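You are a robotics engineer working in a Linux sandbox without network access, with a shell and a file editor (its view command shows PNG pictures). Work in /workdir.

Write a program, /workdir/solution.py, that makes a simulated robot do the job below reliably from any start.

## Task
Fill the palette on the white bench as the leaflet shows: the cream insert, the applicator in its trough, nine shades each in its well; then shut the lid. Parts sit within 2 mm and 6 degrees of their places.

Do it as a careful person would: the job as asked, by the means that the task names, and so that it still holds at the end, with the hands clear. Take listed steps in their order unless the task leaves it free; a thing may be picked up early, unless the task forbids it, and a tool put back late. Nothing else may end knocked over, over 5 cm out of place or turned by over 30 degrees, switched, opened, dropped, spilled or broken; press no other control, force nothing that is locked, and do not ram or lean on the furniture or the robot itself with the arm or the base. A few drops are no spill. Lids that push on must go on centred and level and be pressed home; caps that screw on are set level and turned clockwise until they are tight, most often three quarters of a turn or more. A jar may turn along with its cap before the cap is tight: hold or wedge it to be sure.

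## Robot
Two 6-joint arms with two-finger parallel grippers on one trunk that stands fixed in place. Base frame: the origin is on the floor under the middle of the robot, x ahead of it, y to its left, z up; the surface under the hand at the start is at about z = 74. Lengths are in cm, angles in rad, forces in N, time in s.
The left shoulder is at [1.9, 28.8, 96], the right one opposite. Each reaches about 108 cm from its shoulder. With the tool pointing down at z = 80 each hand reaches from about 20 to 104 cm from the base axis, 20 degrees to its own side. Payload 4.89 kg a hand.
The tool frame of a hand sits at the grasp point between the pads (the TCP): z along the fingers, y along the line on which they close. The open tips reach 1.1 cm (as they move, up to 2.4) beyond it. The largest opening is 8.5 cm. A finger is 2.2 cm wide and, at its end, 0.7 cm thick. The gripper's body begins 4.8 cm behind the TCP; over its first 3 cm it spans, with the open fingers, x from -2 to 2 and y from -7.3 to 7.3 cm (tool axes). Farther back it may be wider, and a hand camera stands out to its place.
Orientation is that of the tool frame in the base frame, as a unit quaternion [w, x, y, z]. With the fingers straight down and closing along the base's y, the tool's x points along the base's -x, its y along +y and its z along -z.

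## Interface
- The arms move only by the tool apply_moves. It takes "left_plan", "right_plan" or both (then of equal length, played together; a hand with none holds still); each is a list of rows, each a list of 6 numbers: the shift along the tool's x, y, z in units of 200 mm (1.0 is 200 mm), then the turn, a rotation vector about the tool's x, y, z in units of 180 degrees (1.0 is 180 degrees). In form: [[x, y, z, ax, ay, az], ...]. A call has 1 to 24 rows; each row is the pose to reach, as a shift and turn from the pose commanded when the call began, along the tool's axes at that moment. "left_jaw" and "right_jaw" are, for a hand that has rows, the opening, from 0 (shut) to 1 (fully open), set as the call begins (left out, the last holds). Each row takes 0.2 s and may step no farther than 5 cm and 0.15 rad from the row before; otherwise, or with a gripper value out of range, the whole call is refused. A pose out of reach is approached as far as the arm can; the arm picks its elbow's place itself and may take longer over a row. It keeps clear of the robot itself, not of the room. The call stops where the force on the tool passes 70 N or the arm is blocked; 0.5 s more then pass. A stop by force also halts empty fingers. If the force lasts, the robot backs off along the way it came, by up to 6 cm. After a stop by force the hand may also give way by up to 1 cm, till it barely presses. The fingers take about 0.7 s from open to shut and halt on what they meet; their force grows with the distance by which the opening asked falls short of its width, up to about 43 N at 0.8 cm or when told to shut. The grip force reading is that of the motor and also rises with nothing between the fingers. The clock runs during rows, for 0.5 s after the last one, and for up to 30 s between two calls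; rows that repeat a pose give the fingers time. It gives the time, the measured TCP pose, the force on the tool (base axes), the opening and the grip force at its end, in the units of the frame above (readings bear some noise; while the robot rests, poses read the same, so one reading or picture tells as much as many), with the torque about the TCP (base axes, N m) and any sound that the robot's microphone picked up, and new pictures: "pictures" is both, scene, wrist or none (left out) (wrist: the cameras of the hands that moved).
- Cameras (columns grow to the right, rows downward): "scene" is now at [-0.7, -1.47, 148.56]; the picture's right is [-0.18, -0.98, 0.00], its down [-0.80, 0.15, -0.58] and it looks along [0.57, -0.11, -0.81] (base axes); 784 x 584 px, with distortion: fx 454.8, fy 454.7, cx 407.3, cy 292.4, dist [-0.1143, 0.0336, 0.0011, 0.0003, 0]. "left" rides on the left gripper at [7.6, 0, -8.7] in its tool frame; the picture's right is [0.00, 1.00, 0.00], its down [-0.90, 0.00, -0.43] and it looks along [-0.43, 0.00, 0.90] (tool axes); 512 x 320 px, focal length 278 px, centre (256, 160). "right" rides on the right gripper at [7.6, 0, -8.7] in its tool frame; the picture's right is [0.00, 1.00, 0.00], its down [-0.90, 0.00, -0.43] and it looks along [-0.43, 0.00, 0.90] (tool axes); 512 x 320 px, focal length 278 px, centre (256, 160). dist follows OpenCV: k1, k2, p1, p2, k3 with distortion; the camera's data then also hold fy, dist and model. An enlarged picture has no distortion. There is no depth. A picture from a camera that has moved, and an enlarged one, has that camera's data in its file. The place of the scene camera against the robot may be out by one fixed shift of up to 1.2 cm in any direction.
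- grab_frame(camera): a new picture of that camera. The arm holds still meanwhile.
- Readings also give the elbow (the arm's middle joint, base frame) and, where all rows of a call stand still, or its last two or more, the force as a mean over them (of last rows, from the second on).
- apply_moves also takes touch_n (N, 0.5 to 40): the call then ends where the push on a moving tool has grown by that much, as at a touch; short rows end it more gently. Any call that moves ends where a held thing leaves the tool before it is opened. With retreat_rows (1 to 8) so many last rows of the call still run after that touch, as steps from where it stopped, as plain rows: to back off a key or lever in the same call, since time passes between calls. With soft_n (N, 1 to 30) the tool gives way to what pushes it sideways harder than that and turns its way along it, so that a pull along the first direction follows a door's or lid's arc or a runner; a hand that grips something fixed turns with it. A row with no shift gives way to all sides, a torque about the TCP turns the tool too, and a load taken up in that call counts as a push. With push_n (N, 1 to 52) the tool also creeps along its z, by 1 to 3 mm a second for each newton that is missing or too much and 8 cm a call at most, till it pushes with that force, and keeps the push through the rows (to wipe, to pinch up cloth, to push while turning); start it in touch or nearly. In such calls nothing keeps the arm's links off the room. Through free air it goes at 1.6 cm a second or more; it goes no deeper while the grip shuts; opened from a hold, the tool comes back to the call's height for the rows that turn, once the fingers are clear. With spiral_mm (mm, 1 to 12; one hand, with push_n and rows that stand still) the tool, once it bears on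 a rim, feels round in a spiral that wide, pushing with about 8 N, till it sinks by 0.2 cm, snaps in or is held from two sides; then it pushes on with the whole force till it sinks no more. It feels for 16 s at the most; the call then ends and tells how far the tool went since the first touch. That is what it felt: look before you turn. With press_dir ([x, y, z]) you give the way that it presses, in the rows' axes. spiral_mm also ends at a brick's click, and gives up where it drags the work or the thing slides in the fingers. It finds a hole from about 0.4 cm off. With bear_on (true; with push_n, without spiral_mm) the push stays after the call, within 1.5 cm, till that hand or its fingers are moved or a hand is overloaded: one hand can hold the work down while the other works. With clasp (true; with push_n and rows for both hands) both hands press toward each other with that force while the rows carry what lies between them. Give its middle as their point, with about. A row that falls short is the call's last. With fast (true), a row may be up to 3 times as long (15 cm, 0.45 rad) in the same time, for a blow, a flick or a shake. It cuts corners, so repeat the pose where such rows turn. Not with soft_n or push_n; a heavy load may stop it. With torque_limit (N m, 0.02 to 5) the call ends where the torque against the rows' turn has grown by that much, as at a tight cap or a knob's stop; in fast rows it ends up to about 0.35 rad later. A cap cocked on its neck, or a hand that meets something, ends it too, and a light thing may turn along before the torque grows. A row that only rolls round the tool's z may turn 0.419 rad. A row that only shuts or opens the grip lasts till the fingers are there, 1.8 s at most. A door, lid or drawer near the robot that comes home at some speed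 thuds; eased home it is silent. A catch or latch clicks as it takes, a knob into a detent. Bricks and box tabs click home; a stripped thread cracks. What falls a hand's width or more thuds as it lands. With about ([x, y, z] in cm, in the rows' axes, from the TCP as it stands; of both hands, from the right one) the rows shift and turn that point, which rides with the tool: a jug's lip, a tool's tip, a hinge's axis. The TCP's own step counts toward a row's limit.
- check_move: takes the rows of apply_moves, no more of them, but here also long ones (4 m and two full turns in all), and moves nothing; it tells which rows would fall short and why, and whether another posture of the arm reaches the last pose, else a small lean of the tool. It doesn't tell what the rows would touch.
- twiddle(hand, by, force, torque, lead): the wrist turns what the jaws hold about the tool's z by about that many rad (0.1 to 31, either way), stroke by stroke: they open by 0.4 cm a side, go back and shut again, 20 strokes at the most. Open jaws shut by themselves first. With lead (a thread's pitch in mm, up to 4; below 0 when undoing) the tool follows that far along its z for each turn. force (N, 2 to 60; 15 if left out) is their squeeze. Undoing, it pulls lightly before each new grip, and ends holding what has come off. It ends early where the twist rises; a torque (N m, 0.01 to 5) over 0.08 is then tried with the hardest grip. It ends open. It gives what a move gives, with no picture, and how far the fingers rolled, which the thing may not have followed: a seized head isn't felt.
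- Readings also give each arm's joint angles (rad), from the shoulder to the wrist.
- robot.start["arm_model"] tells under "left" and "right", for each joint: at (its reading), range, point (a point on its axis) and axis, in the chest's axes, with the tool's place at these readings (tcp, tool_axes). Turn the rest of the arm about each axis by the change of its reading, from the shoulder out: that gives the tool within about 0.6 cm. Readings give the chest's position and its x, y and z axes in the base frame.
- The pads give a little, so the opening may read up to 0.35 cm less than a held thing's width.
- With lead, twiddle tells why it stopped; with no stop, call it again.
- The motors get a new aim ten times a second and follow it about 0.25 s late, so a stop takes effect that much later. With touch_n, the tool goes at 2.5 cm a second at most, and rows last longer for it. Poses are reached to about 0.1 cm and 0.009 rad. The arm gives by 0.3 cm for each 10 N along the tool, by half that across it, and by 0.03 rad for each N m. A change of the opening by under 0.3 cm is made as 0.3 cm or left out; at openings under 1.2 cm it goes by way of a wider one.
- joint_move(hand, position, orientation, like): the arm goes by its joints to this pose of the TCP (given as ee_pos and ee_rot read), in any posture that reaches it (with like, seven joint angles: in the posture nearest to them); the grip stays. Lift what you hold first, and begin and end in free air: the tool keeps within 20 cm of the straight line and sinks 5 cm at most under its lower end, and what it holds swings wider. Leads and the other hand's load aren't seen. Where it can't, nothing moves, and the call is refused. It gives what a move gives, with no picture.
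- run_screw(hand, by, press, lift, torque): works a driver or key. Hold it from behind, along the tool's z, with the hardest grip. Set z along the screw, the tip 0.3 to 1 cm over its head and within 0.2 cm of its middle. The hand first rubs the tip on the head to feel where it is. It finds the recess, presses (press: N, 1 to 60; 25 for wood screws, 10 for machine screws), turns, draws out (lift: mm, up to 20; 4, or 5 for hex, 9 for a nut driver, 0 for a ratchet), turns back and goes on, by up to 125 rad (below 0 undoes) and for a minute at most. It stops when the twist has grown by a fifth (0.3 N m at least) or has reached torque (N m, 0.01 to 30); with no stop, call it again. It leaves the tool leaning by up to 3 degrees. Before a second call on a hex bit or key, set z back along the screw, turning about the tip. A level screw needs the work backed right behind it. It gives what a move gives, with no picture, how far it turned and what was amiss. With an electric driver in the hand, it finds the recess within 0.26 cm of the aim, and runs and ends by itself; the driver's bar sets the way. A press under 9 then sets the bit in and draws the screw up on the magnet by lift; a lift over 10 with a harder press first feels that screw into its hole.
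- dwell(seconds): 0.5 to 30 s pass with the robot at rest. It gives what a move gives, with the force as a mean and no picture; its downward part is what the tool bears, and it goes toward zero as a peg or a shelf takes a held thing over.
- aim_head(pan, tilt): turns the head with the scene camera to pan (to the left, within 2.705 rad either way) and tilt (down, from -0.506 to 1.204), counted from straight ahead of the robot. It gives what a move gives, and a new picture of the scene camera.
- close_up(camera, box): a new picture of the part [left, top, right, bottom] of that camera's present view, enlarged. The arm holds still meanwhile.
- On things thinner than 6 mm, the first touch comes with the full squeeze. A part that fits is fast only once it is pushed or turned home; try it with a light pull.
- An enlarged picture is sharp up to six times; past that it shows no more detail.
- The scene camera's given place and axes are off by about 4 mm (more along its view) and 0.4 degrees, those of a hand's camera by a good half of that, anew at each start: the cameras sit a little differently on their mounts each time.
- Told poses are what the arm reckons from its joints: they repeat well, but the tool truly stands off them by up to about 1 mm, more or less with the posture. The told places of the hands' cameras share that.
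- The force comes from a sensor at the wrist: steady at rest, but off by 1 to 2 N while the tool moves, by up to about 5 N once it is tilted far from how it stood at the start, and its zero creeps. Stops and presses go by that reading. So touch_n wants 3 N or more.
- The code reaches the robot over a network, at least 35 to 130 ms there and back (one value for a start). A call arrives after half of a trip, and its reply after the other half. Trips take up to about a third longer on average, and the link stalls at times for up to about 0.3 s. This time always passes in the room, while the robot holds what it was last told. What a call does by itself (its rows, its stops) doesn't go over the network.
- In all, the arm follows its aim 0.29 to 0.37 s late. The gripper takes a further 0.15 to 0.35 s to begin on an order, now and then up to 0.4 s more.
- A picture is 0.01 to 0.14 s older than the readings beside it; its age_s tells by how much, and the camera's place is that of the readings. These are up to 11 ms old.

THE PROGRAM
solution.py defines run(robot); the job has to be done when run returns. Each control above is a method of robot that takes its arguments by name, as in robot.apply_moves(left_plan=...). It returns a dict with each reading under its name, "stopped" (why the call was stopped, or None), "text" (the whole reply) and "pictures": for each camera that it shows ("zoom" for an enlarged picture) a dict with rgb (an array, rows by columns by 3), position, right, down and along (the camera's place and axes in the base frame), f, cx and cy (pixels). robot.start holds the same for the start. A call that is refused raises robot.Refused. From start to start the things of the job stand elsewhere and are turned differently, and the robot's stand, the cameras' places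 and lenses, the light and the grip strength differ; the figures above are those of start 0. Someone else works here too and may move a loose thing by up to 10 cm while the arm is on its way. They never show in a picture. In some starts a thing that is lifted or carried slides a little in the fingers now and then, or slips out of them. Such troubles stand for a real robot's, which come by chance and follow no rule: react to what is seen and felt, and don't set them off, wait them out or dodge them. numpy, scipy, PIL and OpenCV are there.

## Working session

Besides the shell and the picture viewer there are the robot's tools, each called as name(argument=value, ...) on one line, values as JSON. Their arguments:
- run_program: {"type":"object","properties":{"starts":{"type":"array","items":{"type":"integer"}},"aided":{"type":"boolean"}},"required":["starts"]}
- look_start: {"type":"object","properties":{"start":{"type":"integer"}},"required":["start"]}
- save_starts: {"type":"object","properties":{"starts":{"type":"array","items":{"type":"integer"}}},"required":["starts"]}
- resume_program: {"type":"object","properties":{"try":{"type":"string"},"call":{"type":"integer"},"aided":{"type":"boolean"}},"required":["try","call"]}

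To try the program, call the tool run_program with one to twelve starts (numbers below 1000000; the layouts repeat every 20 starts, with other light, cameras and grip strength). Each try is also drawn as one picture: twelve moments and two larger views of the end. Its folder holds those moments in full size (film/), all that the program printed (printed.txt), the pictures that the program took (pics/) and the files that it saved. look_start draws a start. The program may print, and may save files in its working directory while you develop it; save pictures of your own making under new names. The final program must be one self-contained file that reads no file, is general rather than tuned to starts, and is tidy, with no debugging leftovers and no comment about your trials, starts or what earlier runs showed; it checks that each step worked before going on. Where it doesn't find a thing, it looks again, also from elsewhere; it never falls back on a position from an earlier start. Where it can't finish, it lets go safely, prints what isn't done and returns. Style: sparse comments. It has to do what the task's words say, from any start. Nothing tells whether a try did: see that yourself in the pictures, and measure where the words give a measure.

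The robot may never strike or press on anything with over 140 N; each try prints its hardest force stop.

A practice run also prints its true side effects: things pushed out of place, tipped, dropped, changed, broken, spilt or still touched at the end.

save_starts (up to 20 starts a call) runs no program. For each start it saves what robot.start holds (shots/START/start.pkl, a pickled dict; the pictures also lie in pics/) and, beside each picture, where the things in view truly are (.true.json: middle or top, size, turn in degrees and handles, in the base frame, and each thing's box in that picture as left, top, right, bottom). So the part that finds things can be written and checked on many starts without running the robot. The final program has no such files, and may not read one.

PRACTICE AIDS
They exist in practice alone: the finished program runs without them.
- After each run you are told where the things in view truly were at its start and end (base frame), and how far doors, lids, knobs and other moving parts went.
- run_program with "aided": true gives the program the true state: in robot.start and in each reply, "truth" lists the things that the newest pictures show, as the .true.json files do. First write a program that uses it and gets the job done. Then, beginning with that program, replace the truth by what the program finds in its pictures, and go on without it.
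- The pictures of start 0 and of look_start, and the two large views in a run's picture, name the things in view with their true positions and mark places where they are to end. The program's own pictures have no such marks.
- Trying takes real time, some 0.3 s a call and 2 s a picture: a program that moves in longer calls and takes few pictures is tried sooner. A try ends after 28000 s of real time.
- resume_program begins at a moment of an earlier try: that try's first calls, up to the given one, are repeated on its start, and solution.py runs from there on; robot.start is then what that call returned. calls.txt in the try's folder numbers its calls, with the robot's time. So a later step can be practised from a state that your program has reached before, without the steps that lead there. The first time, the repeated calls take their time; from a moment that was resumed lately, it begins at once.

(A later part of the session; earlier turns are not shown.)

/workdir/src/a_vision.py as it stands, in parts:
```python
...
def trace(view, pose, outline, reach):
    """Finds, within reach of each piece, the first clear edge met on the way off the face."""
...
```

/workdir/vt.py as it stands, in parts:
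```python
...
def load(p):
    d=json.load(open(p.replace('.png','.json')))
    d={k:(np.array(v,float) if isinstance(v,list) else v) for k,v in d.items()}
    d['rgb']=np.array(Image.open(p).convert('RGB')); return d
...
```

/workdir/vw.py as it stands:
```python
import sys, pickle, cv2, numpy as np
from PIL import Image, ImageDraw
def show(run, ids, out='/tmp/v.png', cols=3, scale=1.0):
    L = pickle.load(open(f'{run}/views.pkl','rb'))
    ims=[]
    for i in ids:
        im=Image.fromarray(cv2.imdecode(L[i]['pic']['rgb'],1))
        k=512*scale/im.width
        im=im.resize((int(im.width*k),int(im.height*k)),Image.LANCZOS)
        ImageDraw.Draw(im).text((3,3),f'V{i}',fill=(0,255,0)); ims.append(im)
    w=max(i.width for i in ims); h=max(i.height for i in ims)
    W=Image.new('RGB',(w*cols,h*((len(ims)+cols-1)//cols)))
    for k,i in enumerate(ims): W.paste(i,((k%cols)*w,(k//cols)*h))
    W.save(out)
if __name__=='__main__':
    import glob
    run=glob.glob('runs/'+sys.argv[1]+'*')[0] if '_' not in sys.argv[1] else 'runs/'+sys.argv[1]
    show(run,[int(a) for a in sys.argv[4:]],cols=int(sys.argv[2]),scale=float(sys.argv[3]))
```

run_program(starts=[0,1,3], aided=true)

```text
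start 0: the program ran to its end; ended at 424 s after 270 calls; force stops 0; side effects: none; picture: runs/013_start0/film.png
truly, at the start (base frame, cm): papaya palette middle [48.0, -8.3, 74.6], turned -127.0 degrees; nine well insert middle [59.9, -35.1, 75.4], turned -90.0 degrees; square ivory matte pan middle [42.1, 27.3, 75.5], turned -85.0 degrees; round peach metallic pan middle [50.5, -35.1, 75.5], turned -90.0 degrees; square lemon shimmer pan middle [44.5, -28.3, 75.5], turned -90.0 degrees; square pink metallic pan middle [49.2, 14.3, 75.5], turned -85.0 degrees; round coral red matte pan middle [42.7, 20.6, 75.5], turned -85.0 degrees; square marigold satin pan middle [44.4, -41.9, 75.5], turned -90.0 degrees; square lilac matte pan middle [48.1, 27.8, 75.5], turned -85.0 degrees; round berry glitter pan middle [50.5, -28.3, 75.5], turned -90.0 degrees; round cocoa satin pan middle [43.2, 13.8, 75.5], turned -85.0 degrees; sponge applicator middle [58.3, 21.8, 75.6], turned -175.0 degrees; square lagoon matte pan middle [50.4, -41.9, 75.5], turned -90.0 degrees; square fern shimmer pan middle [48.6, 21.0, 75.5], turned -85.0 degrees; left eyeshadow tray middle [52.2, 21.3, 74.8], turned -85.0 degrees; right eyeshadow tray middle [54.1, -35.1, 74.6], turned -90.0 degrees
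truly, at the end (base frame, cm): papaya palette middle [48.0, -8.3, 74.6], turned -127.0 degrees; nine well insert middle [48.8, -9.0, 74.9], turned -127.0 degrees; square ivory matte pan middle [53.6, -8.2, 74.9], turned -126.0 degrees; round peach metallic pan middle [49.6, -34.6, 75.5], turned -90.0 degrees; square lemon shimmer pan middle [43.6, -27.9, 75.5], turned -90.0 degrees; square pink metallic pan middle [49.2, 14.3, 75.5], turned -85.0 degrees; round coral red matte pan middle [42.7, 20.6, 75.5], turned -85.0 degrees; square marigold satin pan middle [43.7, -41.5, 75.5], turned -89.0 degrees; square lilac matte pan middle [48.1, 27.8, 75.5], turned -85.0 degrees; round berry glitter pan middle [49.6, -27.8, 75.5], turned -90.0 degrees; round cocoa satin pan middle [43.2, 13.8, 75.5], turned -85.0 degrees; sponge applicator middle [43.4, -4.9, 74.7], turned -36.0 degrees; square lagoon matte pan middle [49.6, -41.4, 75.5], turned -90.0 degrees; right eyeshadow tray middle [53.3, -34.6, 74.6], turned -90.0 degrees; round cobalt metallic pan middle [43.7, -34.7, 75.5], turned -89.0 degrees; papaya palette lid middle [58.4, -16.0, 79.7], turned to 140.0 degrees (shut 0.0, open 140.0)
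truly, parts that move: papaya palette lid turns from 0 (shut) to 140 (open) degrees: 140 at the start, 140 to 140 on the way, 140 at the end
Stopped: the ivory can't be picked up. Not done: ivory, peach, lemon, pink, coral, marigold, lilac, berry, cocoa, lid.

start 1: the program ran to its end; ended at 824 s after 501 calls; force stops 0; side effects: none; picture: runs/013_start1/film.png
truly, at the start (base frame, cm): papaya palette middle [42.5, -9.0, 74.6], turned -174.0 degrees; nine well insert middle [56.2, -34.3, 75.4], turned -86.0 degrees; square ivory matte pan middle [44.3, 30.7, 75.5], turned -95.0 degrees; round peach metallic pan middle [46.8, -35.0, 75.5], turned -86.0 degrees; square lemon shimmer pan middle [40.4, -28.6, 75.5], turned -86.0 degrees; square pink metallic pan middle [49.2, 16.7, 75.5], turned -95.0 degrees; round coral red matte pan middle [43.8, 24.0, 75.5], turned -95.0 degrees; square marigold satin pan middle [41.3, -42.1, 75.5], turned -86.0 degrees; square lilac matte pan middle [50.3, 30.3, 75.5], turned -95.0 degrees; round berry glitter pan middle [46.4, -28.2, 75.5], turned -86.0 degrees; round cocoa satin pan middle [43.2, 17.2, 75.5], turned -95.0 degrees; sponge applicator middle [59.4, 22.7, 75.6], turned 175.0 degrees; square lagoon matte pan middle [47.3, -41.7, 75.5], turned -86.0 degrees; right eyeshadow tray middle [50.4, -34.7, 74.6], turned -86.0 degrees; round cobalt metallic pan middle [40.8, -35.4, 75.5], turned -86.0 degrees; papaya palette lid middle [43.8, -21.8, 79.7], turned to 140.0 degrees (shut 0.0, open 140.0)
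truly, at the end (base frame, cm): papaya palette middle [51.6, -7.8, 74.6], turned 168.0 degrees; nine well insert middle [51.3, -8.8, 74.9], turned 168.0 degrees; square ivory matte pan middle [53.9, -12.7, 74.9], turned -102.0 degrees; round peach metallic pan middle [50.6, -12.0, 74.9], turned -102.0 degrees; square lemon shimmer pan middle [47.3, -11.5, 74.9], turned 168.0 degrees; square pink metallic pan middle [54.6, -9.5, 74.9], turned -102.0 degrees; round coral red matte pan middle [51.3, -8.8, 74.9], turned -104.0 degrees; square marigold satin pan middle [48.0, -8.1, 74.9], turned -101.0 degrees; square lilac matte pan middle [55.3, -6.2, 74.9], turned -102.0 degrees; round berry glitter pan middle [52.0, -5.4, 74.9], turned -173.0 degrees; round cocoa satin pan middle [48.7, -4.7, 74.9], turned -105.0 degrees; sponge applicator middle [52.7, -2.2, 74.7], turned 77.0 degrees; square lagoon matte pan middle [47.3, -41.7, 75.5], turned -86.0 degrees; right eyeshadow tray middle [50.4, -34.7, 74.6], turned -86.0 degrees; round cobalt metallic pan middle [40.8, -35.4, 75.5], turned -86.0 degrees; square fern shimmer pan middle [49.7, 23.5, 75.5], turned -95.0 degrees
truly, parts that move: papaya palette lid turns from 0 (shut) to 140 (open) degrees: 140 at the start, -0 to 140 on the way, -0 at the end

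start 3: the program ran to its end; ended at 181 s after 96 calls; force stops 0; side effects: none; picture: runs/013_start3/film.png
truly, at the start (base frame, cm): papaya palette middle [50.3, -0.7, 74.6], turned -12.0 degrees; nine well insert middle [59.7, -25.4, 75.4], turned -91.0 degrees; square ivory matte pan middle [46.8, 33.6, 75.5], turned -81.0 degrees; round peach metallic pan middle [50.3, -25.3, 75.5], turned -91.0 degrees; square lemon shimmer pan middle [44.4, -18.4, 75.5], turned -91.0 degrees; square pink metallic pan middle [54.7, 21.1, 75.5], turned -81.0 degrees; round coral red matte pan middle [47.8, 26.9, 75.5], turned -81.0 degrees; square marigold satin pan middle [44.3, -32.0, 75.5], turned -91.0 degrees; square lilac matte pan middle [52.7, 34.5, 75.5], turned -81.0 degrees; round berry glitter pan middle [50.4, -18.5, 75.5], turned -91.0 degrees; round cocoa satin pan middle [48.8, 20.2, 75.5], turned -81.0 degrees; sponge applicator middle [63.3, 29.2, 75.6], turned -171.0 degrees; papaya palette lid middle [52.9, 12.0, 79.7], turned to 140.0 degrees (shut 0.0, open 140.0); square fern shimmer pan middle [53.7, 27.8, 75.5], turned -81.0 degrees; left eyeshadow tray middle [57.3, 28.3, 74.8], turned -81.0 degrees; square lagoon matte pan middle [50.3, -32.1, 75.5], turned -91.0 degrees
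truly, at the end (base frame, cm): papaya palette middle [48.4, 6.4, 74.6], turned -16.0 degrees; nine well insert middle [54.9, -45.0, 74.1], turned -90.0 degrees; square ivory matte pan middle [47.8, 36.6, 75.5], turned -86.0 degrees; round peach metallic pan middle [41.4, 2.2, 76.8], turned -102.0 degrees; square lemon shimmer pan middle [36.8, 9.9, 77.4], turned -101.0 degrees; square pink metallic pan middle [54.7, 23.5, 75.5], turned -86.0 degrees; round coral red matte pan middle [48.3, 29.9, 75.5], turned -86.0 degrees; square marigold satin pan middle [34.2, -3.3, 76.1], turned -101.0 degrees; square lilac matte pan middle [53.8, 37.1, 75.5], turned -86.0 degrees; round berry glitter pan middle [42.7, 8.8, 77.4], turned -102.0 degrees; round cocoa satin pan middle [48.7, 23.1, 75.5], turned -86.0 degrees; sponge applicator middle [63.9, 31.0, 75.6], turned -176.0 degrees; square fern shimmer pan middle [54.3, 30.3, 75.5], turned -86.0 degrees; left eyeshadow tray middle [57.9, 30.6, 74.8], turned -86.0 degrees; papaya palette lid middle [52.1, 18.8, 79.7], turned to 140.0 degrees (shut 0.0, open 140.0)
truly, parts that move: papaya palette lid turns from 0 (shut) to 140 (open) degrees: 140 at the start, 140 to 140 on the way, 140 at the end
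Stopped: the palette is nowhere to be seen. Not done: insert, applicator, ivory, peach, lemon, pink, coral, marigold, lilac, berry, cocoa, lid.
```

```bash
cd /workdir && cat > tr.sh <<'EOF'
#!/bin/bash
# tr.sh run from to [all]
if [ -z "$4" ]; then F='< fit|< spot'; else F='^$'; fi
grep -Ev "$F" runs/$1/trace.txt | awk -F'[][]' -v a=${2:-0} -v b=${3:-9999} '$2>=a && $2<=b' | sed 's/   */ /g; s/ t0.000//g' | cut -c1-${W:-170}
EOF
chmod +x tr.sh; ./tr.sh 013_start3 0 70
```

```text
[2] > survey (palette insert applicator ivory peach lemon pink coral marigold lilac berry cocoa)
[8] > lies_there pink <80.90 16.00 75.40 y82.5>
[14] < lies_there -> False
[14] < survey -> False
[14] > fill insert
[15] > prepare right
[17] < measure_palette right -> V9
[19] < feel_down_to right 76.69 -> True
[19] < touch_front right 0.00 -> 75.13
[29] < calibrate ((V10 <50.03 -0.84 75.13 y-12.0>) (V11 <50.31 -1.13 75.13 y-12.0>) (V12 <50.03 -1.13 75.13 y-12.0>) (V13 <49.74 -0.56 75.13 y-12.0>)) <50.31 -0.84 75.13 
[29] < prepare -> None
[33] < on_perch right insert V15 <59.76 -25.26 75.50 y-0.5 t0.007> -> <59.70 -25.24 75.55 y-0.4 t0.002>
[36] < feel_down_to right 77.12 -> False
[37] jaw 3.65 -> 4.03 19.80 lift 0.30 <59.72 -25.17 77.08 y-0.5 t0.004>
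[37] < grip right insert <59.70 -25.24 75.55 y-0.4 t0.002> -0.01 -> <-0.01 0.00 -1.53 y-0.0 t0.006>
[38] < route right <50.51 0.45 79.26 y-11.8> arr -> (<50.51 0.45 79.26 y-11.8>)
[41] < in_hand right V16 insert <-0.01 0.00 -1.53 y-0.0 t0.006> -> <0.04 0.08 -1.50 y0.1 t0.031>
[41] TRUE held insert [ 0.057 -0.119 -1.41 ] tilt 1 est <0.04 0.08 -1.50 y0.1 t0.031>
[42] < find_place right V17 insert -> None
[45] > search palette
[45] > survey (palette)
[50] < survey -> False
[50] > sweep palette
```

View /workdir/runs/013_start3/film.png

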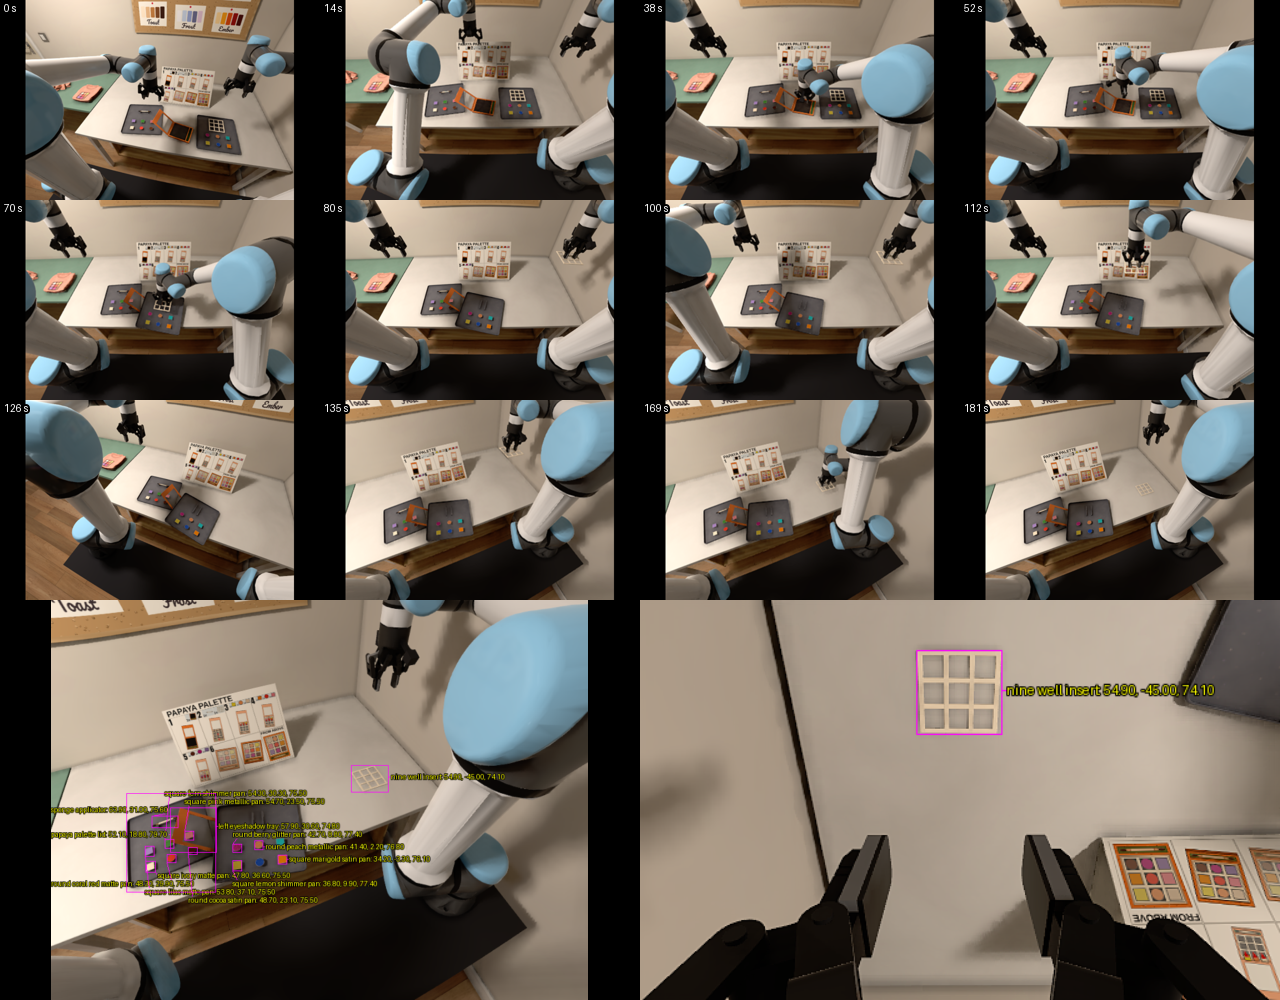

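```bash
cd /workdir && python3 vw.py 013_start3 2 1.3 14 15 16 17; ./tr.sh 013_start0 20 50 | head -30
```

```text
[22] < calibrate ((V7 <47.37 -8.25 75.19 y-128.0>) (V8 <48.23 -8.82 75.19 y-128.0>) (V9 <47.66 -8.53 75.19 y-128.0>) (V10 <47.66 -7.96 75.19 y-128.0>)) <47.66 -8.53 75.19
[22] < prepare -> None
[26] < on_perch right insert V12 <59.87 -35.17 75.65 y-0.2 t0.002> -> <59.88 -35.16 75.62 y-0.1 t0.001>
[29] < feel_down_to right 77.19 -> False
[30] jaw 3.65 -> 4.03 17.10 lift 0.00 <59.88 -35.19 77.21 y-0.2 t0.004>
[30] < grip right insert <59.88 -35.16 75.62 y-0.1 t0.001> -0.00 -> <-0.00 0.00 -1.59 y0.0 t0.005>
[31] < route right <48.86 -9.00 79.32 y-36.5> arr -> (<39.73 -24.63 79.33 y-0.1> <48.86 -9.00 79.32 y-36.5>)
[35] < in_hand right V13 insert <-0.00 0.00 -1.59 y0.0 t0.005> -> <-0.02 0.02 -1.57 y0.0 t0.047>
[35] TRUE held insert [-0.086 -0.031 -1.55 ] tilt 3 est <-0.02 0.02 -1.57 y0.0 t0.047>
[36] < find_place right V14 insert -> <48.85 -8.97 75.01 y-126.5>
[40] < feel_down_to right 77.50 0.15 -> False
[44] settle 4 [-0.007 -0.001 0.027 0.004 -0.001 0.001]
[45] < in_hand right V16 insert <-0.02 0.02 -1.57 y0.0 t0.047> -> <-0.02 0.03 -1.55 y0.1 t0.049>
[45] TRUE held insert [-0.039 -0.023 -1.62 ] tilt 3 est <-0.02 0.03 -1.55 y0.1 t0.049>
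[46] < find_place right V17 insert -> <48.86 -8.97 75.01 y-126.5>
[47] < feel_down_to right 76.90 -> True
[48] jaw 4.73 -> 4.75 0.00 lift 0.00 <48.86 -8.99 77.01 y-36.6 t0.006>
[48] < put_in right insert <-0.00 0.00 -1.59 y0.0 t0.005> -> None
```

View /tmp/v.png

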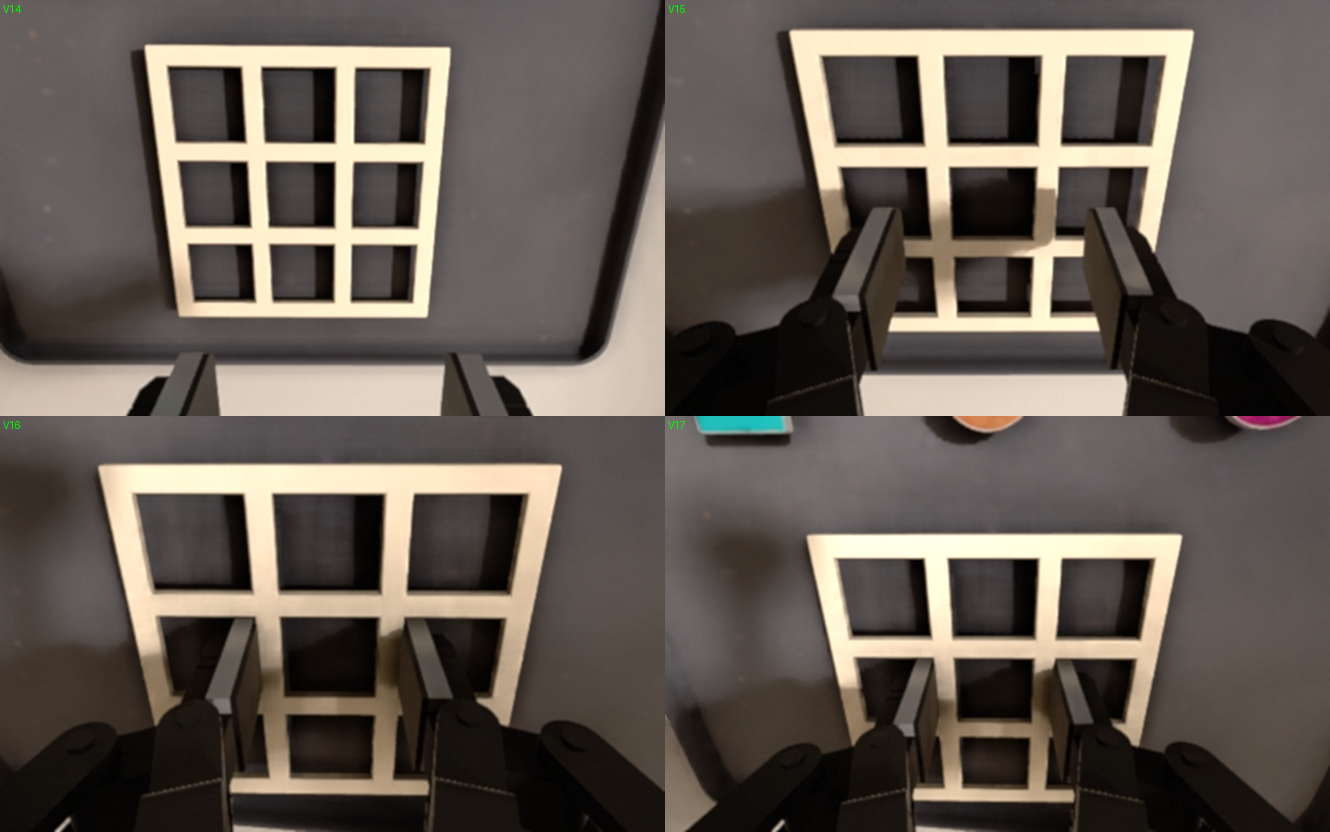

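```bash
cd /workdir && python3 - <<'EOF'
from ov import *
L=pickle.load(open('runs/013_start3/views.pkl','rb'))
print(len(L))
for i in range(18,len(L)):
    d=L[i]; print(i, d['pic']['position'].round(0) if hasattr(d['pic']['position'],'round') else d['pic']['position'], round(d['pic']['f']))
EOF
python3 vw.py 013_start3 2 1.3 18 21 29 31
```

```text
43
18 [41.  1. 97.] 278
19 [ -0.   0. 149.] 373
20 [ -0.   0. 149.] 971
21 [ -0.   0. 149.] 1018
22 [ -0.   0. 149.] 976
23 [ 30.   6. 116.] 412
24 [ 29.  34. 116.] 414
25 [ 48.   6. 116.] 412
26 [ 47.  34. 116.] 414
27 [ 63.   6. 116.] 413
28 [ 64.  34. 116.] 414
29 [ 29.  -6. 116.] 412
30 [ 29. -34. 116.] 410
31 [ 47.  -6. 116.] 411
32 [ 47. -34. 116.] 412
33 [ 63.  -6. 116.] 412
34 [ 64. -34. 116.] 412
35 [ -1.   3. 149.] 373
36 [ -1.   3. 149.] 1073
37 [ -1.   3. 149.] 958
38 [ -1.   3. 149.] 815
39 [ -1.  -3. 149.] 373
40 [ -1.  -3. 149.] 808
41 [ -1.  -3. 149.] 957
42 [ -1.  -3. 149.] 1074
```

View /tmp/v.png

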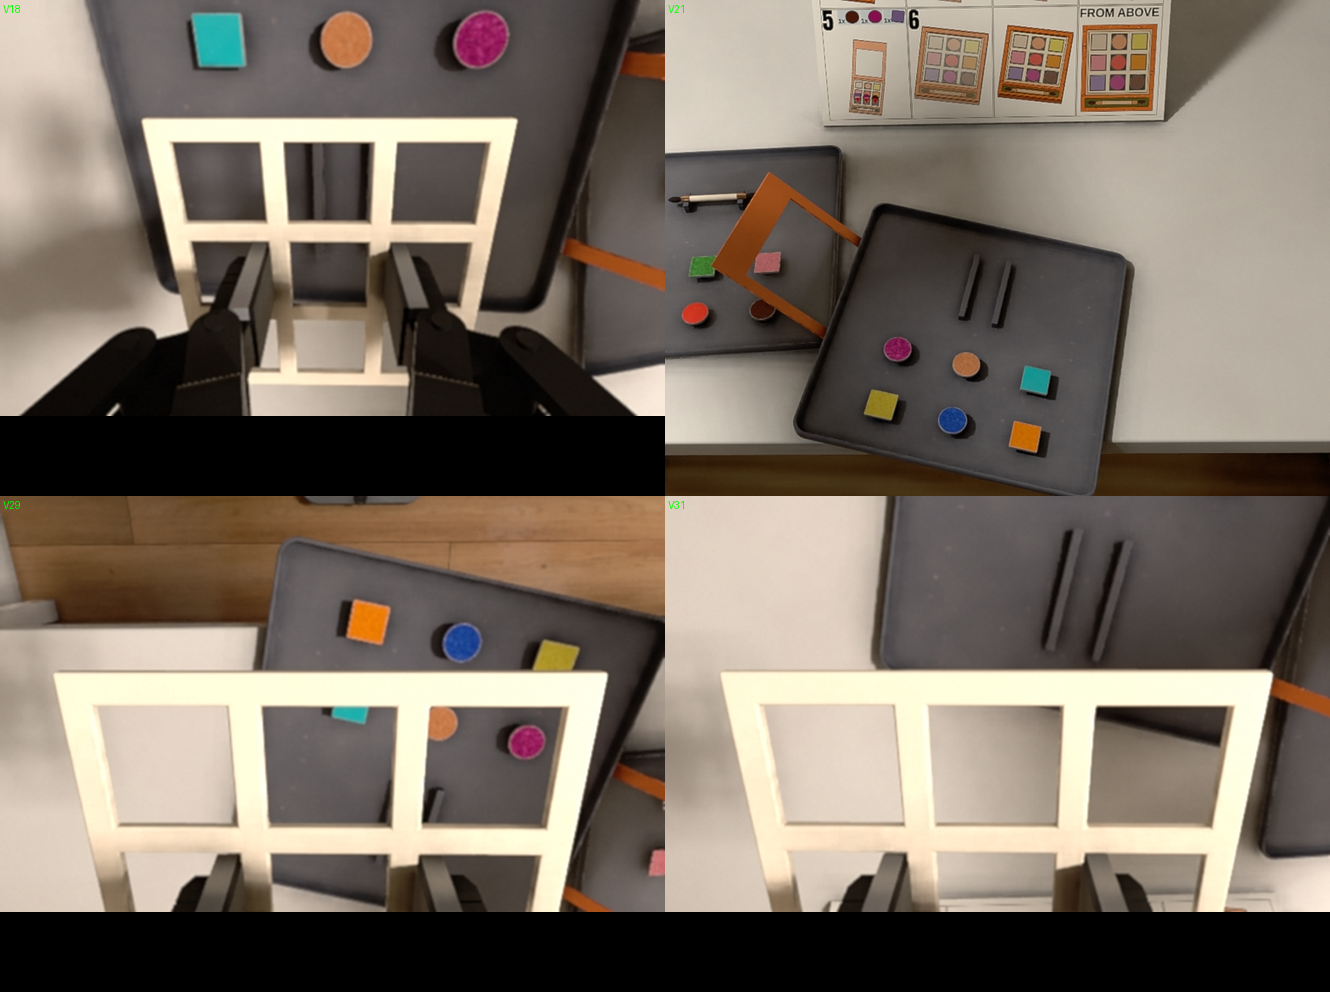

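```bash
cd /workdir && ./tr.sh 013_start0 95 135 all | cut -c1-190 | grep -v "spot.*None" | head -70
```

```text
[96] settle 6 [ 0.019 0.011 -0.05 -0.004 0. 0.001]
[97] < fit (V34) <43.28 -4.96 75.92 y53.6 t0.010> (0.06 0.06 0.01 0.00 0.01 0.02) 0.20 -> (<43.28 -4.90 75.92 y54.2 t0.010> 0.71)
[97] < in_hand left V34 applicator <-0.14 0.02 -1.82 y-0.2 t0.006> -> <-0.09 0.02 -1.82 y0.4 t0.006>
[97] TRUE held applicator [-0.02 -0.048 -1.94 ] tilt 90 est <-0.09 0.02 -1.82 y0.4 t0.006>
[98] < fit (V35) <47.93 -8.34 75.20 y-126.5> (0.15 0.15 0.01 0.00 0.00 0.01) -> (<47.92 -8.34 75.21 y-126.4 t0.001> 1.00)
[98] < find_place left V35 applicator -> <43.29 -4.93 74.71 y-126.4 t0.001>
[99] jaw 1.35 -> 1.39 0.00 lift 0.20 <43.38 -4.85 77.74 y53.7 t0.004>
[99] < put_in left applicator <-0.06 0.00 -1.82 y0.0 t0.006> -> None
[103] < fit (V36) <47.93 -8.34 75.20 y-126.5> (0.15 0.15 0.01 0.00 0.00 0.01) -> (<47.94 -8.36 75.20 y-126.5> 0.97)
[103] < find_place left V36 applicator -> <43.32 -4.94 74.70 y-126.5>
[105] < fit (V37) <47.93 -8.34 75.20 y-126.5> (0.15 0.15 0.01 0.00 0.00 0.01) -> (<47.93 -8.34 75.20 y-126.5> 1.00)
[105] < find_place left V37 applicator -> <43.31 -4.92 74.70 y-126.5>
[105] < fit (V36 V37) <43.31 -4.92 74.70 y-126.5> (0.20 0.20 0.30 0.10 0.10 0.05) 0.20 -> (<43.34 -4.88 74.77 y-126.2 t0.117> 0.92)
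[105] < check left applicator (V36 V37) -> <43.34 -4.88 74.77 y-126.2 t0.117>
[105] < is_seated left applicator <43.34 -4.88 74.77 y-126.2 t0.117> -> True
[105] < fill -> None
[105] > fill ivory
[107] < spot ivory V38 [42.6 27.7 75.4] 2.80 () -> (0.97 <42.10 27.30 75.40 y7.5>)
[107] < fit (V38) <42.10 27.30 75.40 y7.5> (0.30 0.30 1.00 0.10 0.10 0.10) -> (<42.08 27.24 75.80 y4.4 t0.163> 0.94)
[109] < fit (V38 V39) <42.08 27.24 75.80 y4.4 t0.163> (0.30 0.30 0.60 0.20 0.20 0.10) -> (<41.99 27.35 75.91 y4.8 t0.014> 0.44)
[109] < fit (V38 V39) <42.08 27.24 75.80 y2.8 t0.388> (0.30 0.30 0.60 0.20 0.20 0.10) -> (<41.99 27.35 75.91 y4.8 t0.013> 0.44)
[109] < fit (V38 V39) <42.08 27.24 75.80 y4.5 t0.513> (0.30 0.30 0.60 0.20 0.20 0.10) -> (<41.88 27.27 76.89 y4.9 t0.331> 0.38)
[109] < fit (V38 V39) <42.08 27.24 75.80 y6.1 t0.381> (0.30 0.30 0.60 0.20 0.20 0.10) -> (<41.99 27.35 75.89 y4.8 t0.021> 0.50)
[109] < fit (V38 V39) <42.08 27.24 75.80 y4.4 t0.187> (0.30 0.30 0.60 0.20 0.20 0.10) -> (<41.99 27.35 75.91 y4.8 t0.013> 0.44)
[112] < spot ivory V40 [42.08 27.237 75.8 ] 2.80 () -> (0.97 <42.08 27.34 75.80 y7.5>)
[112] < fit (V40) <42.08 27.34 75.80 y7.5> (0.30 0.30 1.00 0.10 0.10 0.10) -> (<42.08 27.24 75.71 y4.7 t0.134> 0.94)
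[114] < fit (V40 V41) <42.08 27.24 75.71 y4.7 t0.134> (0.30 0.30 0.60 0.20 0.20 0.10) -> (<42.07 27.28 75.67 y5.0 t0.075> 0.69)
[114] < fit (V40 V41) <42.08 27.24 75.71 y3.4 t0.386> (0.30 0.30 0.60 0.20 0.20 0.10) -> (<42.08 27.29 75.66 y4.8 t0.070> 0.69)
[114] < fit (V40 V41) <42.08 27.24 75.71 y4.9 t0.484> (0.30 0.30 0.60 0.20 0.20 0.10) -> (<41.99 27.26 76.16 y6.7 t0.242> 0.31)
[114] < fit (V40 V41) <42.08 27.24 75.71 y6.1 t0.362> (0.30 0.30 0.60 0.20 0.20 0.10) -> (<42.07 27.28 75.67 y4.9 t0.074> 0.69)
[114] < fit (V40 V41) <42.08 27.24 75.71 y4.6 t0.217> (0.30 0.30 0.60 0.20 0.20 0.10) -> (<42.06 27.29 75.68 y4.7 t0.069> 0.69)
[114] < fit (V41) <42.08 27.29 75.65 y5.0> (0.15 0.15 0.01 0.00 0.00 0.01) 0.15 -> (<42.08 27.34 75.65 y4.9> 1.00)
[114] < on_perch left ivory V41 <42.07 27.28 75.67 y5.0 t0.075> -> <42.08 27.34 75.65 y4.9>
[117] < feel_down_to left 77.34 -> False
[118] jaw 2.20 -> 2.57 16.50 lift 0.20 <42.16 27.32 77.30 y4.8 t0.003>
[118] < grip left ivory <42.08 27.34 75.65 y4.9> 0.08 -> <-0.08 0.02 -1.65 y0.0 t0.003>
[119] < route left <55.19 -9.50 79.50 y-36.5> arr -> (<55.19 -9.50 79.50 y-36.5>)
[121] < fit (V42) <55.14 -9.40 77.81 y-36.5 t0.007> (0.06 0.06 0.01 0.00 0.01 0.02) 0.20 -> (<55.16 -9.47 77.82 y-36.6 t0.035> 1.00)
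[121] < in_hand left V42 ivory <-0.08 0.02 -1.65 y0.0 t0.003> -> <-0.02 0.02 -1.64 y-0.1 t0.031>
[121] TRUE held ivory [-0.026 0.058 -1.685] tilt 1 est <-0.02 0.02 -1.64 y-0.1 t0.031>
[121] < fit (V42) <48.77 -8.96 75.02 y-126.5> (0.15 0.15 0.01 0.00 0.00 0.01) -> (<48.81 -8.99 75.03 y-126.6> 1.00)
[121] < find_place left V42 ivory -> <53.57 -8.29 75.08 y-126.6>
[125] < feel_down_to left 77.68 0.15 -> False
[132] settle 7 [-0.004 0.034 0.005 0.004 -0.001 -0. ]
[133] < fit (V44) <53.54 -8.32 76.03 y-36.6 t0.030> (0.06 0.06 0.01 0.00 0.01 0.02) 0.20 -> (<53.55 -8.36 76.03 y-36.5 t0.050> 0.88)
[133] < in_hand left V44 ivory <-0.02 0.02 -1.64 y-0.1 t0.031> -> <0.01 0.01 -1.64 y-0.1 t0.051>
[133] TRUE held ivory [-0.063 0.01 -1.595] tilt 0 est <0.01 0.01 -1.64 y-0.1 t0.051>
[133] < fit (V44) <48.77 -8.96 75.02 y-126.5> (0.15 0.15 0.01 0.00 0.00 0.01) -> (<48.81 -8.97 75.03 y-126.4> 1.00)
[133] < find_place left V44 ivory -> <53.56 -8.25 75.08 y-126.4>
[134] settle 1 [ 0.001 -0.003 0.025 -0.009 0.001 0.003]
[135] < fit (V45) <53.57 -8.23 76.01 y-36.5 t0.053> (0.06 0.06 0.01 0.00 0.01 0.02) 0.20 -> (<53.57 -8.21 76.01 y-36.9 t0.054> 0.88)
[135] < in_hand left V45 ivory <0.01 0.01 -1.64 y-0.1 t0.051> -> <0.01 0.02 -1.64 y-0.4 t0.052>
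[135] TRUE held ivory [ 0.022 0.053 -1.676] tilt 1 est <0.01 0.02 -1.64 y-0.4 t0.052>
[135] < fit (V45) <48.77 -8.96 75.02 y-126.5> (0.15 0.15 0.01 0.00 0.00 0.01) -> (<48.83 -8.97 75.02 y-126.4> 1.00)
[135] < find_place left V45 ivory -> <53.58 -8.25 75.07 y-126.4>
```

```bash
cd /workdir && ./tr.sh 013_start1 | grep -E "make_room|measure_pal|touch_front|> fill|is_seated|pinch|roll|!!|search|lid|go_over" | sed 's/is_seated [a-z]* //' | cut -c1-130
```

```text
[12] > fill insert
[14] < measure_palette right -> V8
[16] < touch_front right 0.00 -> None
[20] > search palette
[25] < search -> None
[27] < measure_palette right -> V14
[29] < touch_front right 0.00 -> 75.18
[71] < insert <51.36 -8.83 75.05 y167.8 t0.003> -> True
[71] > fill applicator
[74] < measure_palette left -> V28
[76] < touch_front left 0.00 -> 75.19
[124] < applicator <52.67 -1.93 74.89 y167.4 t0.257> -> False
[124] > roll_home left <52.67 -1.93 74.89 y167.4 t0.257> <52.73 -2.14 74.69 y167.7>
[127] < roll_home -> None
[133] < applicator <52.65 -2.11 74.87 y167.3 t0.249> -> True
[133] > fill ivory
[174] < ivory <53.81 -13.03 75.23 y167.8 t0.053> -> False
[174] > pinch_home left <53.81 -13.03 75.23 y167.8 t0.053> <53.87 -12.83 75.06 y167.7>
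[178] < pinch_home -> None
[184] < ivory <53.84 -12.78 75.14 y167.3 t0.049> -> True
[184] > fill peach
[219] < peach <50.53 -12.02 75.10 y167.7 t0.005> -> True
[219] > fill lemon
[258] < lemon <47.21 -11.44 75.08 y166.9 t0.008> -> True
[258] > fill pink
[294] < pink <54.54 -9.49 75.10 y167.7 t0.004> -> True
[294] > fill coral
[324] < coral <51.22 -8.77 75.10 y167.7 t0.013> -> True
[324] > fill marigold
[354] < marigold <47.92 -8.08 75.08 y168.4 t0.009> -> True
[354] > fill lilac
[385] < lilac <55.28 -6.22 75.10 y167.7> -> True
[385] > fill berry
[385] > search berry
[390] < search -> None
[429] < berry <52.01 -5.40 75.09 y167.6 t0.011> -> True
[429] > fill cocoa
[463] < cocoa <48.64 -4.65 75.09 y167.7 t0.007> -> True
[463] > go_over 
[468] < insert <51.25 -8.75 75.06 y167.8 t0.003> -> True
[468] < applicator <52.61 -2.16 75.01 y167.4 t0.152> -> False
[472] < applicator <52.66 -2.14 74.88 y167.2 t0.224> -> True
[472] < ivory <53.84 -12.74 75.11 y78.3 t0.055> -> True
[472] < peach <50.54 -11.99 75.07 y167.7 t0.025> -> True
[472] < lemon <47.20 -11.50 75.03 y167.5 t0.042> -> True
[472] < pink <54.52 -9.45 75.18 y78.1 t0.112> -> False
[476] < pink <54.56 -9.49 75.10 y167.6 t0.005> -> True
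[476] < coral <51.22 -8.74 75.09 y167.7 t0.015> -> True
[476] < marigold <47.91 -8.08 75.15 y168.2 t0.072> -> False
[480] < marigold <47.94 -8.08 75.08 y168.4 t0.010> -> True
[480] < lilac <55.21 -6.19 75.16 y167.8 t0.121> -> False
[484] < lilac <55.30 -6.24 75.11 y167.7 t0.021> -> True
[484] < berry <52.02 -5.36 75.13 y167.7 t0.011> -> True
[484] < cocoa <48.61 -4.61 75.12 y167.7 t0.006> -> True
[484] < go_over -> None
[486] < measure_palette right -> V132
[486] > swing_lid right
[489] !! heard: click
[490] < swing_lid -> None
[493] < touch_front right 2.00 -> None
[498] < press_lid right -> True
```

```bash
cd /workdir && ./tr.sh 013_start1 8 30 all | grep -v "spot.*None" | cut -c1-190 | tail -22; ./tr.sh 013_start0 136 175 all | grep -v "spot.*None" | cut -c1-170| head -40; python3 vw.py 013_start0 3 0.9 38 39 41 46 47 48
```

```text
[12] < spot lilac V5 [ 57. -36. 75.4] 27 () -> (0.58 <77.90 -21.70 75.40 y67.5>)
[12] < spot cocoa V3 [57. 36. 75.4] 27 ([ 46.1 -35.9 75.4]) -> (0.97 <43.00 16.10 75.40 y0.0>)
[12] < spot cocoa V4 [57. 0. 75.4] 27 ([ 46.1 -35.9 75.4]) -> (0.98 <43.10 16.20 75.40 y0.0>)
[12] < survey -> False
[12] > fill insert
[12] > prepare right
[14] < spot palette V8 [41.857 -9.714 75.2 ] 12 -> (0.76 <42.14 -8.86 75.20 y-176.0>)
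[14] < fit (V8) <42.14 -8.86 75.20 y-176.0> (0.30 0.30 0.40 0.00 0.00 0.05) 0.50 -> (<42.50 -8.97 74.78 y-174.0 t0.001> 1.00)
[14] < measure_palette right -> V8
[16] < feel_down_to right 76.69 -> False
[16] < touch_front right 0.00 -> None
[20] > search palette
[20] > survey (palette)
[25] < spot palette V12 [57. 0. 75.4] 27 () -> (0.92 <50.71 -8.86 75.40 y168.0>)
[25] < spot palette V13 [ 57. -36. 75.4] 27 () -> (0.87 <50.71 -9.14 75.40 y168.0>)
[25] < survey -> True
[25] < search -> None
[27] < spot palette V14 [50.714 -8.857 75.2 ] 12 -> (0.74 <51.29 -7.71 75.20 y168.0>)
[27] < fit (V14) <51.29 -7.71 75.20 y168.0> (0.30 0.30 0.40 0.00 0.00 0.05) 0.50 -> (<51.56 -7.78 74.81 y167.9 t0.001> 1.00)
[27] < measure_palette right -> V14
[29] < feel_down_to right 76.69 -> True
[29] < touch_front right 0.00 -> 75.18
[136] jaw 3.25 -> 3.27 0.00 lift -0.10 <53.54 -8.23 77.65 y-36.5 t0.009>
[136] < put_in left ivory <-0.08 0.02 -1.65 y0.0 t0.003> -> None
[140] < fit (V46) <48.77 -8.96 75.02 y-126.5> (0.15 0.15 0.01 0.00 0.00 0.01) -> (<48.78 -8.98 75.03 y-126.4> 1.00)
[140] < find_place left V46 ivory -> <53.53 -8.27 75.08 y-126.4>
[142] < fit (V47) <48.77 -8.96 75.02 y-126.5> (0.15 0.15 0.01 0.00 0.00 0.01) -> (<48.79 -8.94 75.03 y-126.5> 1.00)
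[142] < find_place left V47 ivory -> <53.55 -8.23 75.08 y-126.5>
[142] < fit (V46 V47) <53.53 -8.25 75.07 y-126.5> (0.20 0.20 0.30 0.10 0.10 0.05) 0.20 -> (<53.50 -8.17 75.05 y-126.9 t0.118> 0.75)
[142] < check left ivory (V46 V47) -> <53.50 -8.17 75.05 y-126.9 t0.118>
[142] < is_seated left ivory <53.50 -8.17 75.05 y-126.9 t0.118> -> False
[142] > pinch_home left <53.50 -8.17 75.05 y-126.9 t0.118> <53.53 -8.25 75.07 y-126.5>
[144] < feel_down_to left 77.62 -> False
[145] jaw 2.20 -> 2.15 0.00 lift 0.40 <53.52 -8.27 77.67 y-36.4 t0.002>
[146] jaw 3.20 -> 3.17 0.10 lift 0.20 <53.52 -8.27 77.67 y-36.4 t0.002>
[146] < pinch_home -> None
[150] < fit (V48) <48.77 -8.96 75.02 y-126.5> (0.15 0.15 0.01 0.00 0.00 0.01) -> (<48.82 -9.01 75.03 y-126.4> 1.00)
[150] < find_place left V48 ivory -> <53.57 -8.29 75.08 y-126.4>
[152] < fit (V49) <48.77 -8.96 75.02 y-126.5> (0.15 0.15 0.01 0.00 0.00 0.01) -> (<48.78 -8.94 75.03 y-126.6> 1.00)
[152] < find_place left V49 ivory -> <53.53 -8.23 75.08 y-126.6>
[152] < fit (V48 V49) <53.53 -8.25 75.07 y-126.5> (0.20 0.20 0.30 0.10 0.10 0.05) 0.20 -> (<53.49 -8.19 75.24 y-126.4 t0.038> 0.69)
[152] < spot ivory V48 [53.53 -8.252 75.274] 1.50 -> (0.63 <53.43 -7.95 75.27 y52.5>)
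[152] < spot ivory V49 [53.53 -8.252 75.274] 1.50 -> (0.63 <53.43 -8.15 75.27 y52.5>)
[152] < fit (V48 V49) <53.43 -7.95 75.27 y52.5> (0.30 0.30 0.60 0.20 0.20 0.10) -> (<53.49 -8.19 75.25 y53.4 t0.037> 0.69)
[152] < fit (V48 V49) <53.43 -7.95 75.27 y52.5 t0.350> (0.30 0.30 0.60 0.20 0.20 0.10) -> (<53.50 -8.19 75.25 y53.3 t0.046> 0.69)
[152] < fit (V48 V49) <53.43 -7.95 75.27 y52.5 t0.350> (0.30 0.30 0.60 0.20 0.20 0.10) -> (<53.49 -8.19 75.25 y53.8 t0.034> 0.62)
[152] < fit (V48 V49) <53.43 -7.95 75.27 y52.5 t0.350> (0.30 0.30 0.60 0.20 0.20 0.10) -> (<53.49 -8.19 75.25 y53.9 t0.034> 0.56)
[152] < fit (V48 V49) <53.43 -7.95 75.27 y52.5 t0.350> (0.30 0.30 0.60 0.20 0.20 0.10) -> (<53.49 -8.19 75.20 y53.7 t0.042> 0.62)
[152] < fit (V48 V49) <53.43 -8.15 75.27 y52.5> (0.30 0.30 0.60 0.20 0.20 0.10) -> (<53.48 -8.19 75.27 y53.9 t0.023> 0.56)
[152] < fit (V48 V49) <53.43 -8.15 75.27 y52.5 t0.350> (0.30 0.30 0.60 0.20 0.20 0.10) -> (<53.49 -8.19 75.19 y53.8 t0.072> 0.62)
[152] < fit (V48 V49) <53.43 -8.15 75.27 y52.5 t0.350> (0.30 0.30 0.60 0.20 0.20 0.10) -> (<53.49 -8.18 75.25 y53.7 t0.041> 0.75)
[152] < fit (V48 V49) <53.43 -8.15 75.27 y52.5 t0.350> (0.30 0.30 0.60 0.20 0.20 0.10) -> (<53.49 -8.19 75.25 y53.3 t0.038> 0.69)
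[152] < fit (V48 V49) <53.43 -8.15 75.27 y52.5 t0.350> (0.30 0.30 0.60 0.20 0.20 0.10) -> (<53.50 -8.18 75.25 y53.2 t0.044> 0.50)
[152] < check left ivory (V48 V49) -> <53.49 -8.18 75.25 y53.7 t0.041>
[152] < is_seated left ivory <53.49 -8.18 75.25 y53.7 t0.041> -> False
[152] > pinch_home left <53.49 -8.18 75.25 y53.7 t0.041> <53.53 -8.25 75.07 y-126.5>
[154] < feel_down_to left 77.62 -> False
[155] jaw 2.20 -> 2.15 0.10 lift 0.00 <53.58 -8.25 77.62 y53.3>
[156] jaw 3.20 -> 3.17 0.00 lift -0.10 <53.58 -8.25 77.62 y53.3>
[156] < pinch_home -> None
[160] < fit (V50) <48.77 -8.96 75.02 y-126.5> (0.15 0.15 0.01 0.00 0.00 0.01) -> (<48.78 -8.94 75.03 y-126.6> 1.00)
[160] < find_place left V50 ivory -> <53.53 -8.24 75.08 y-126.6>
```

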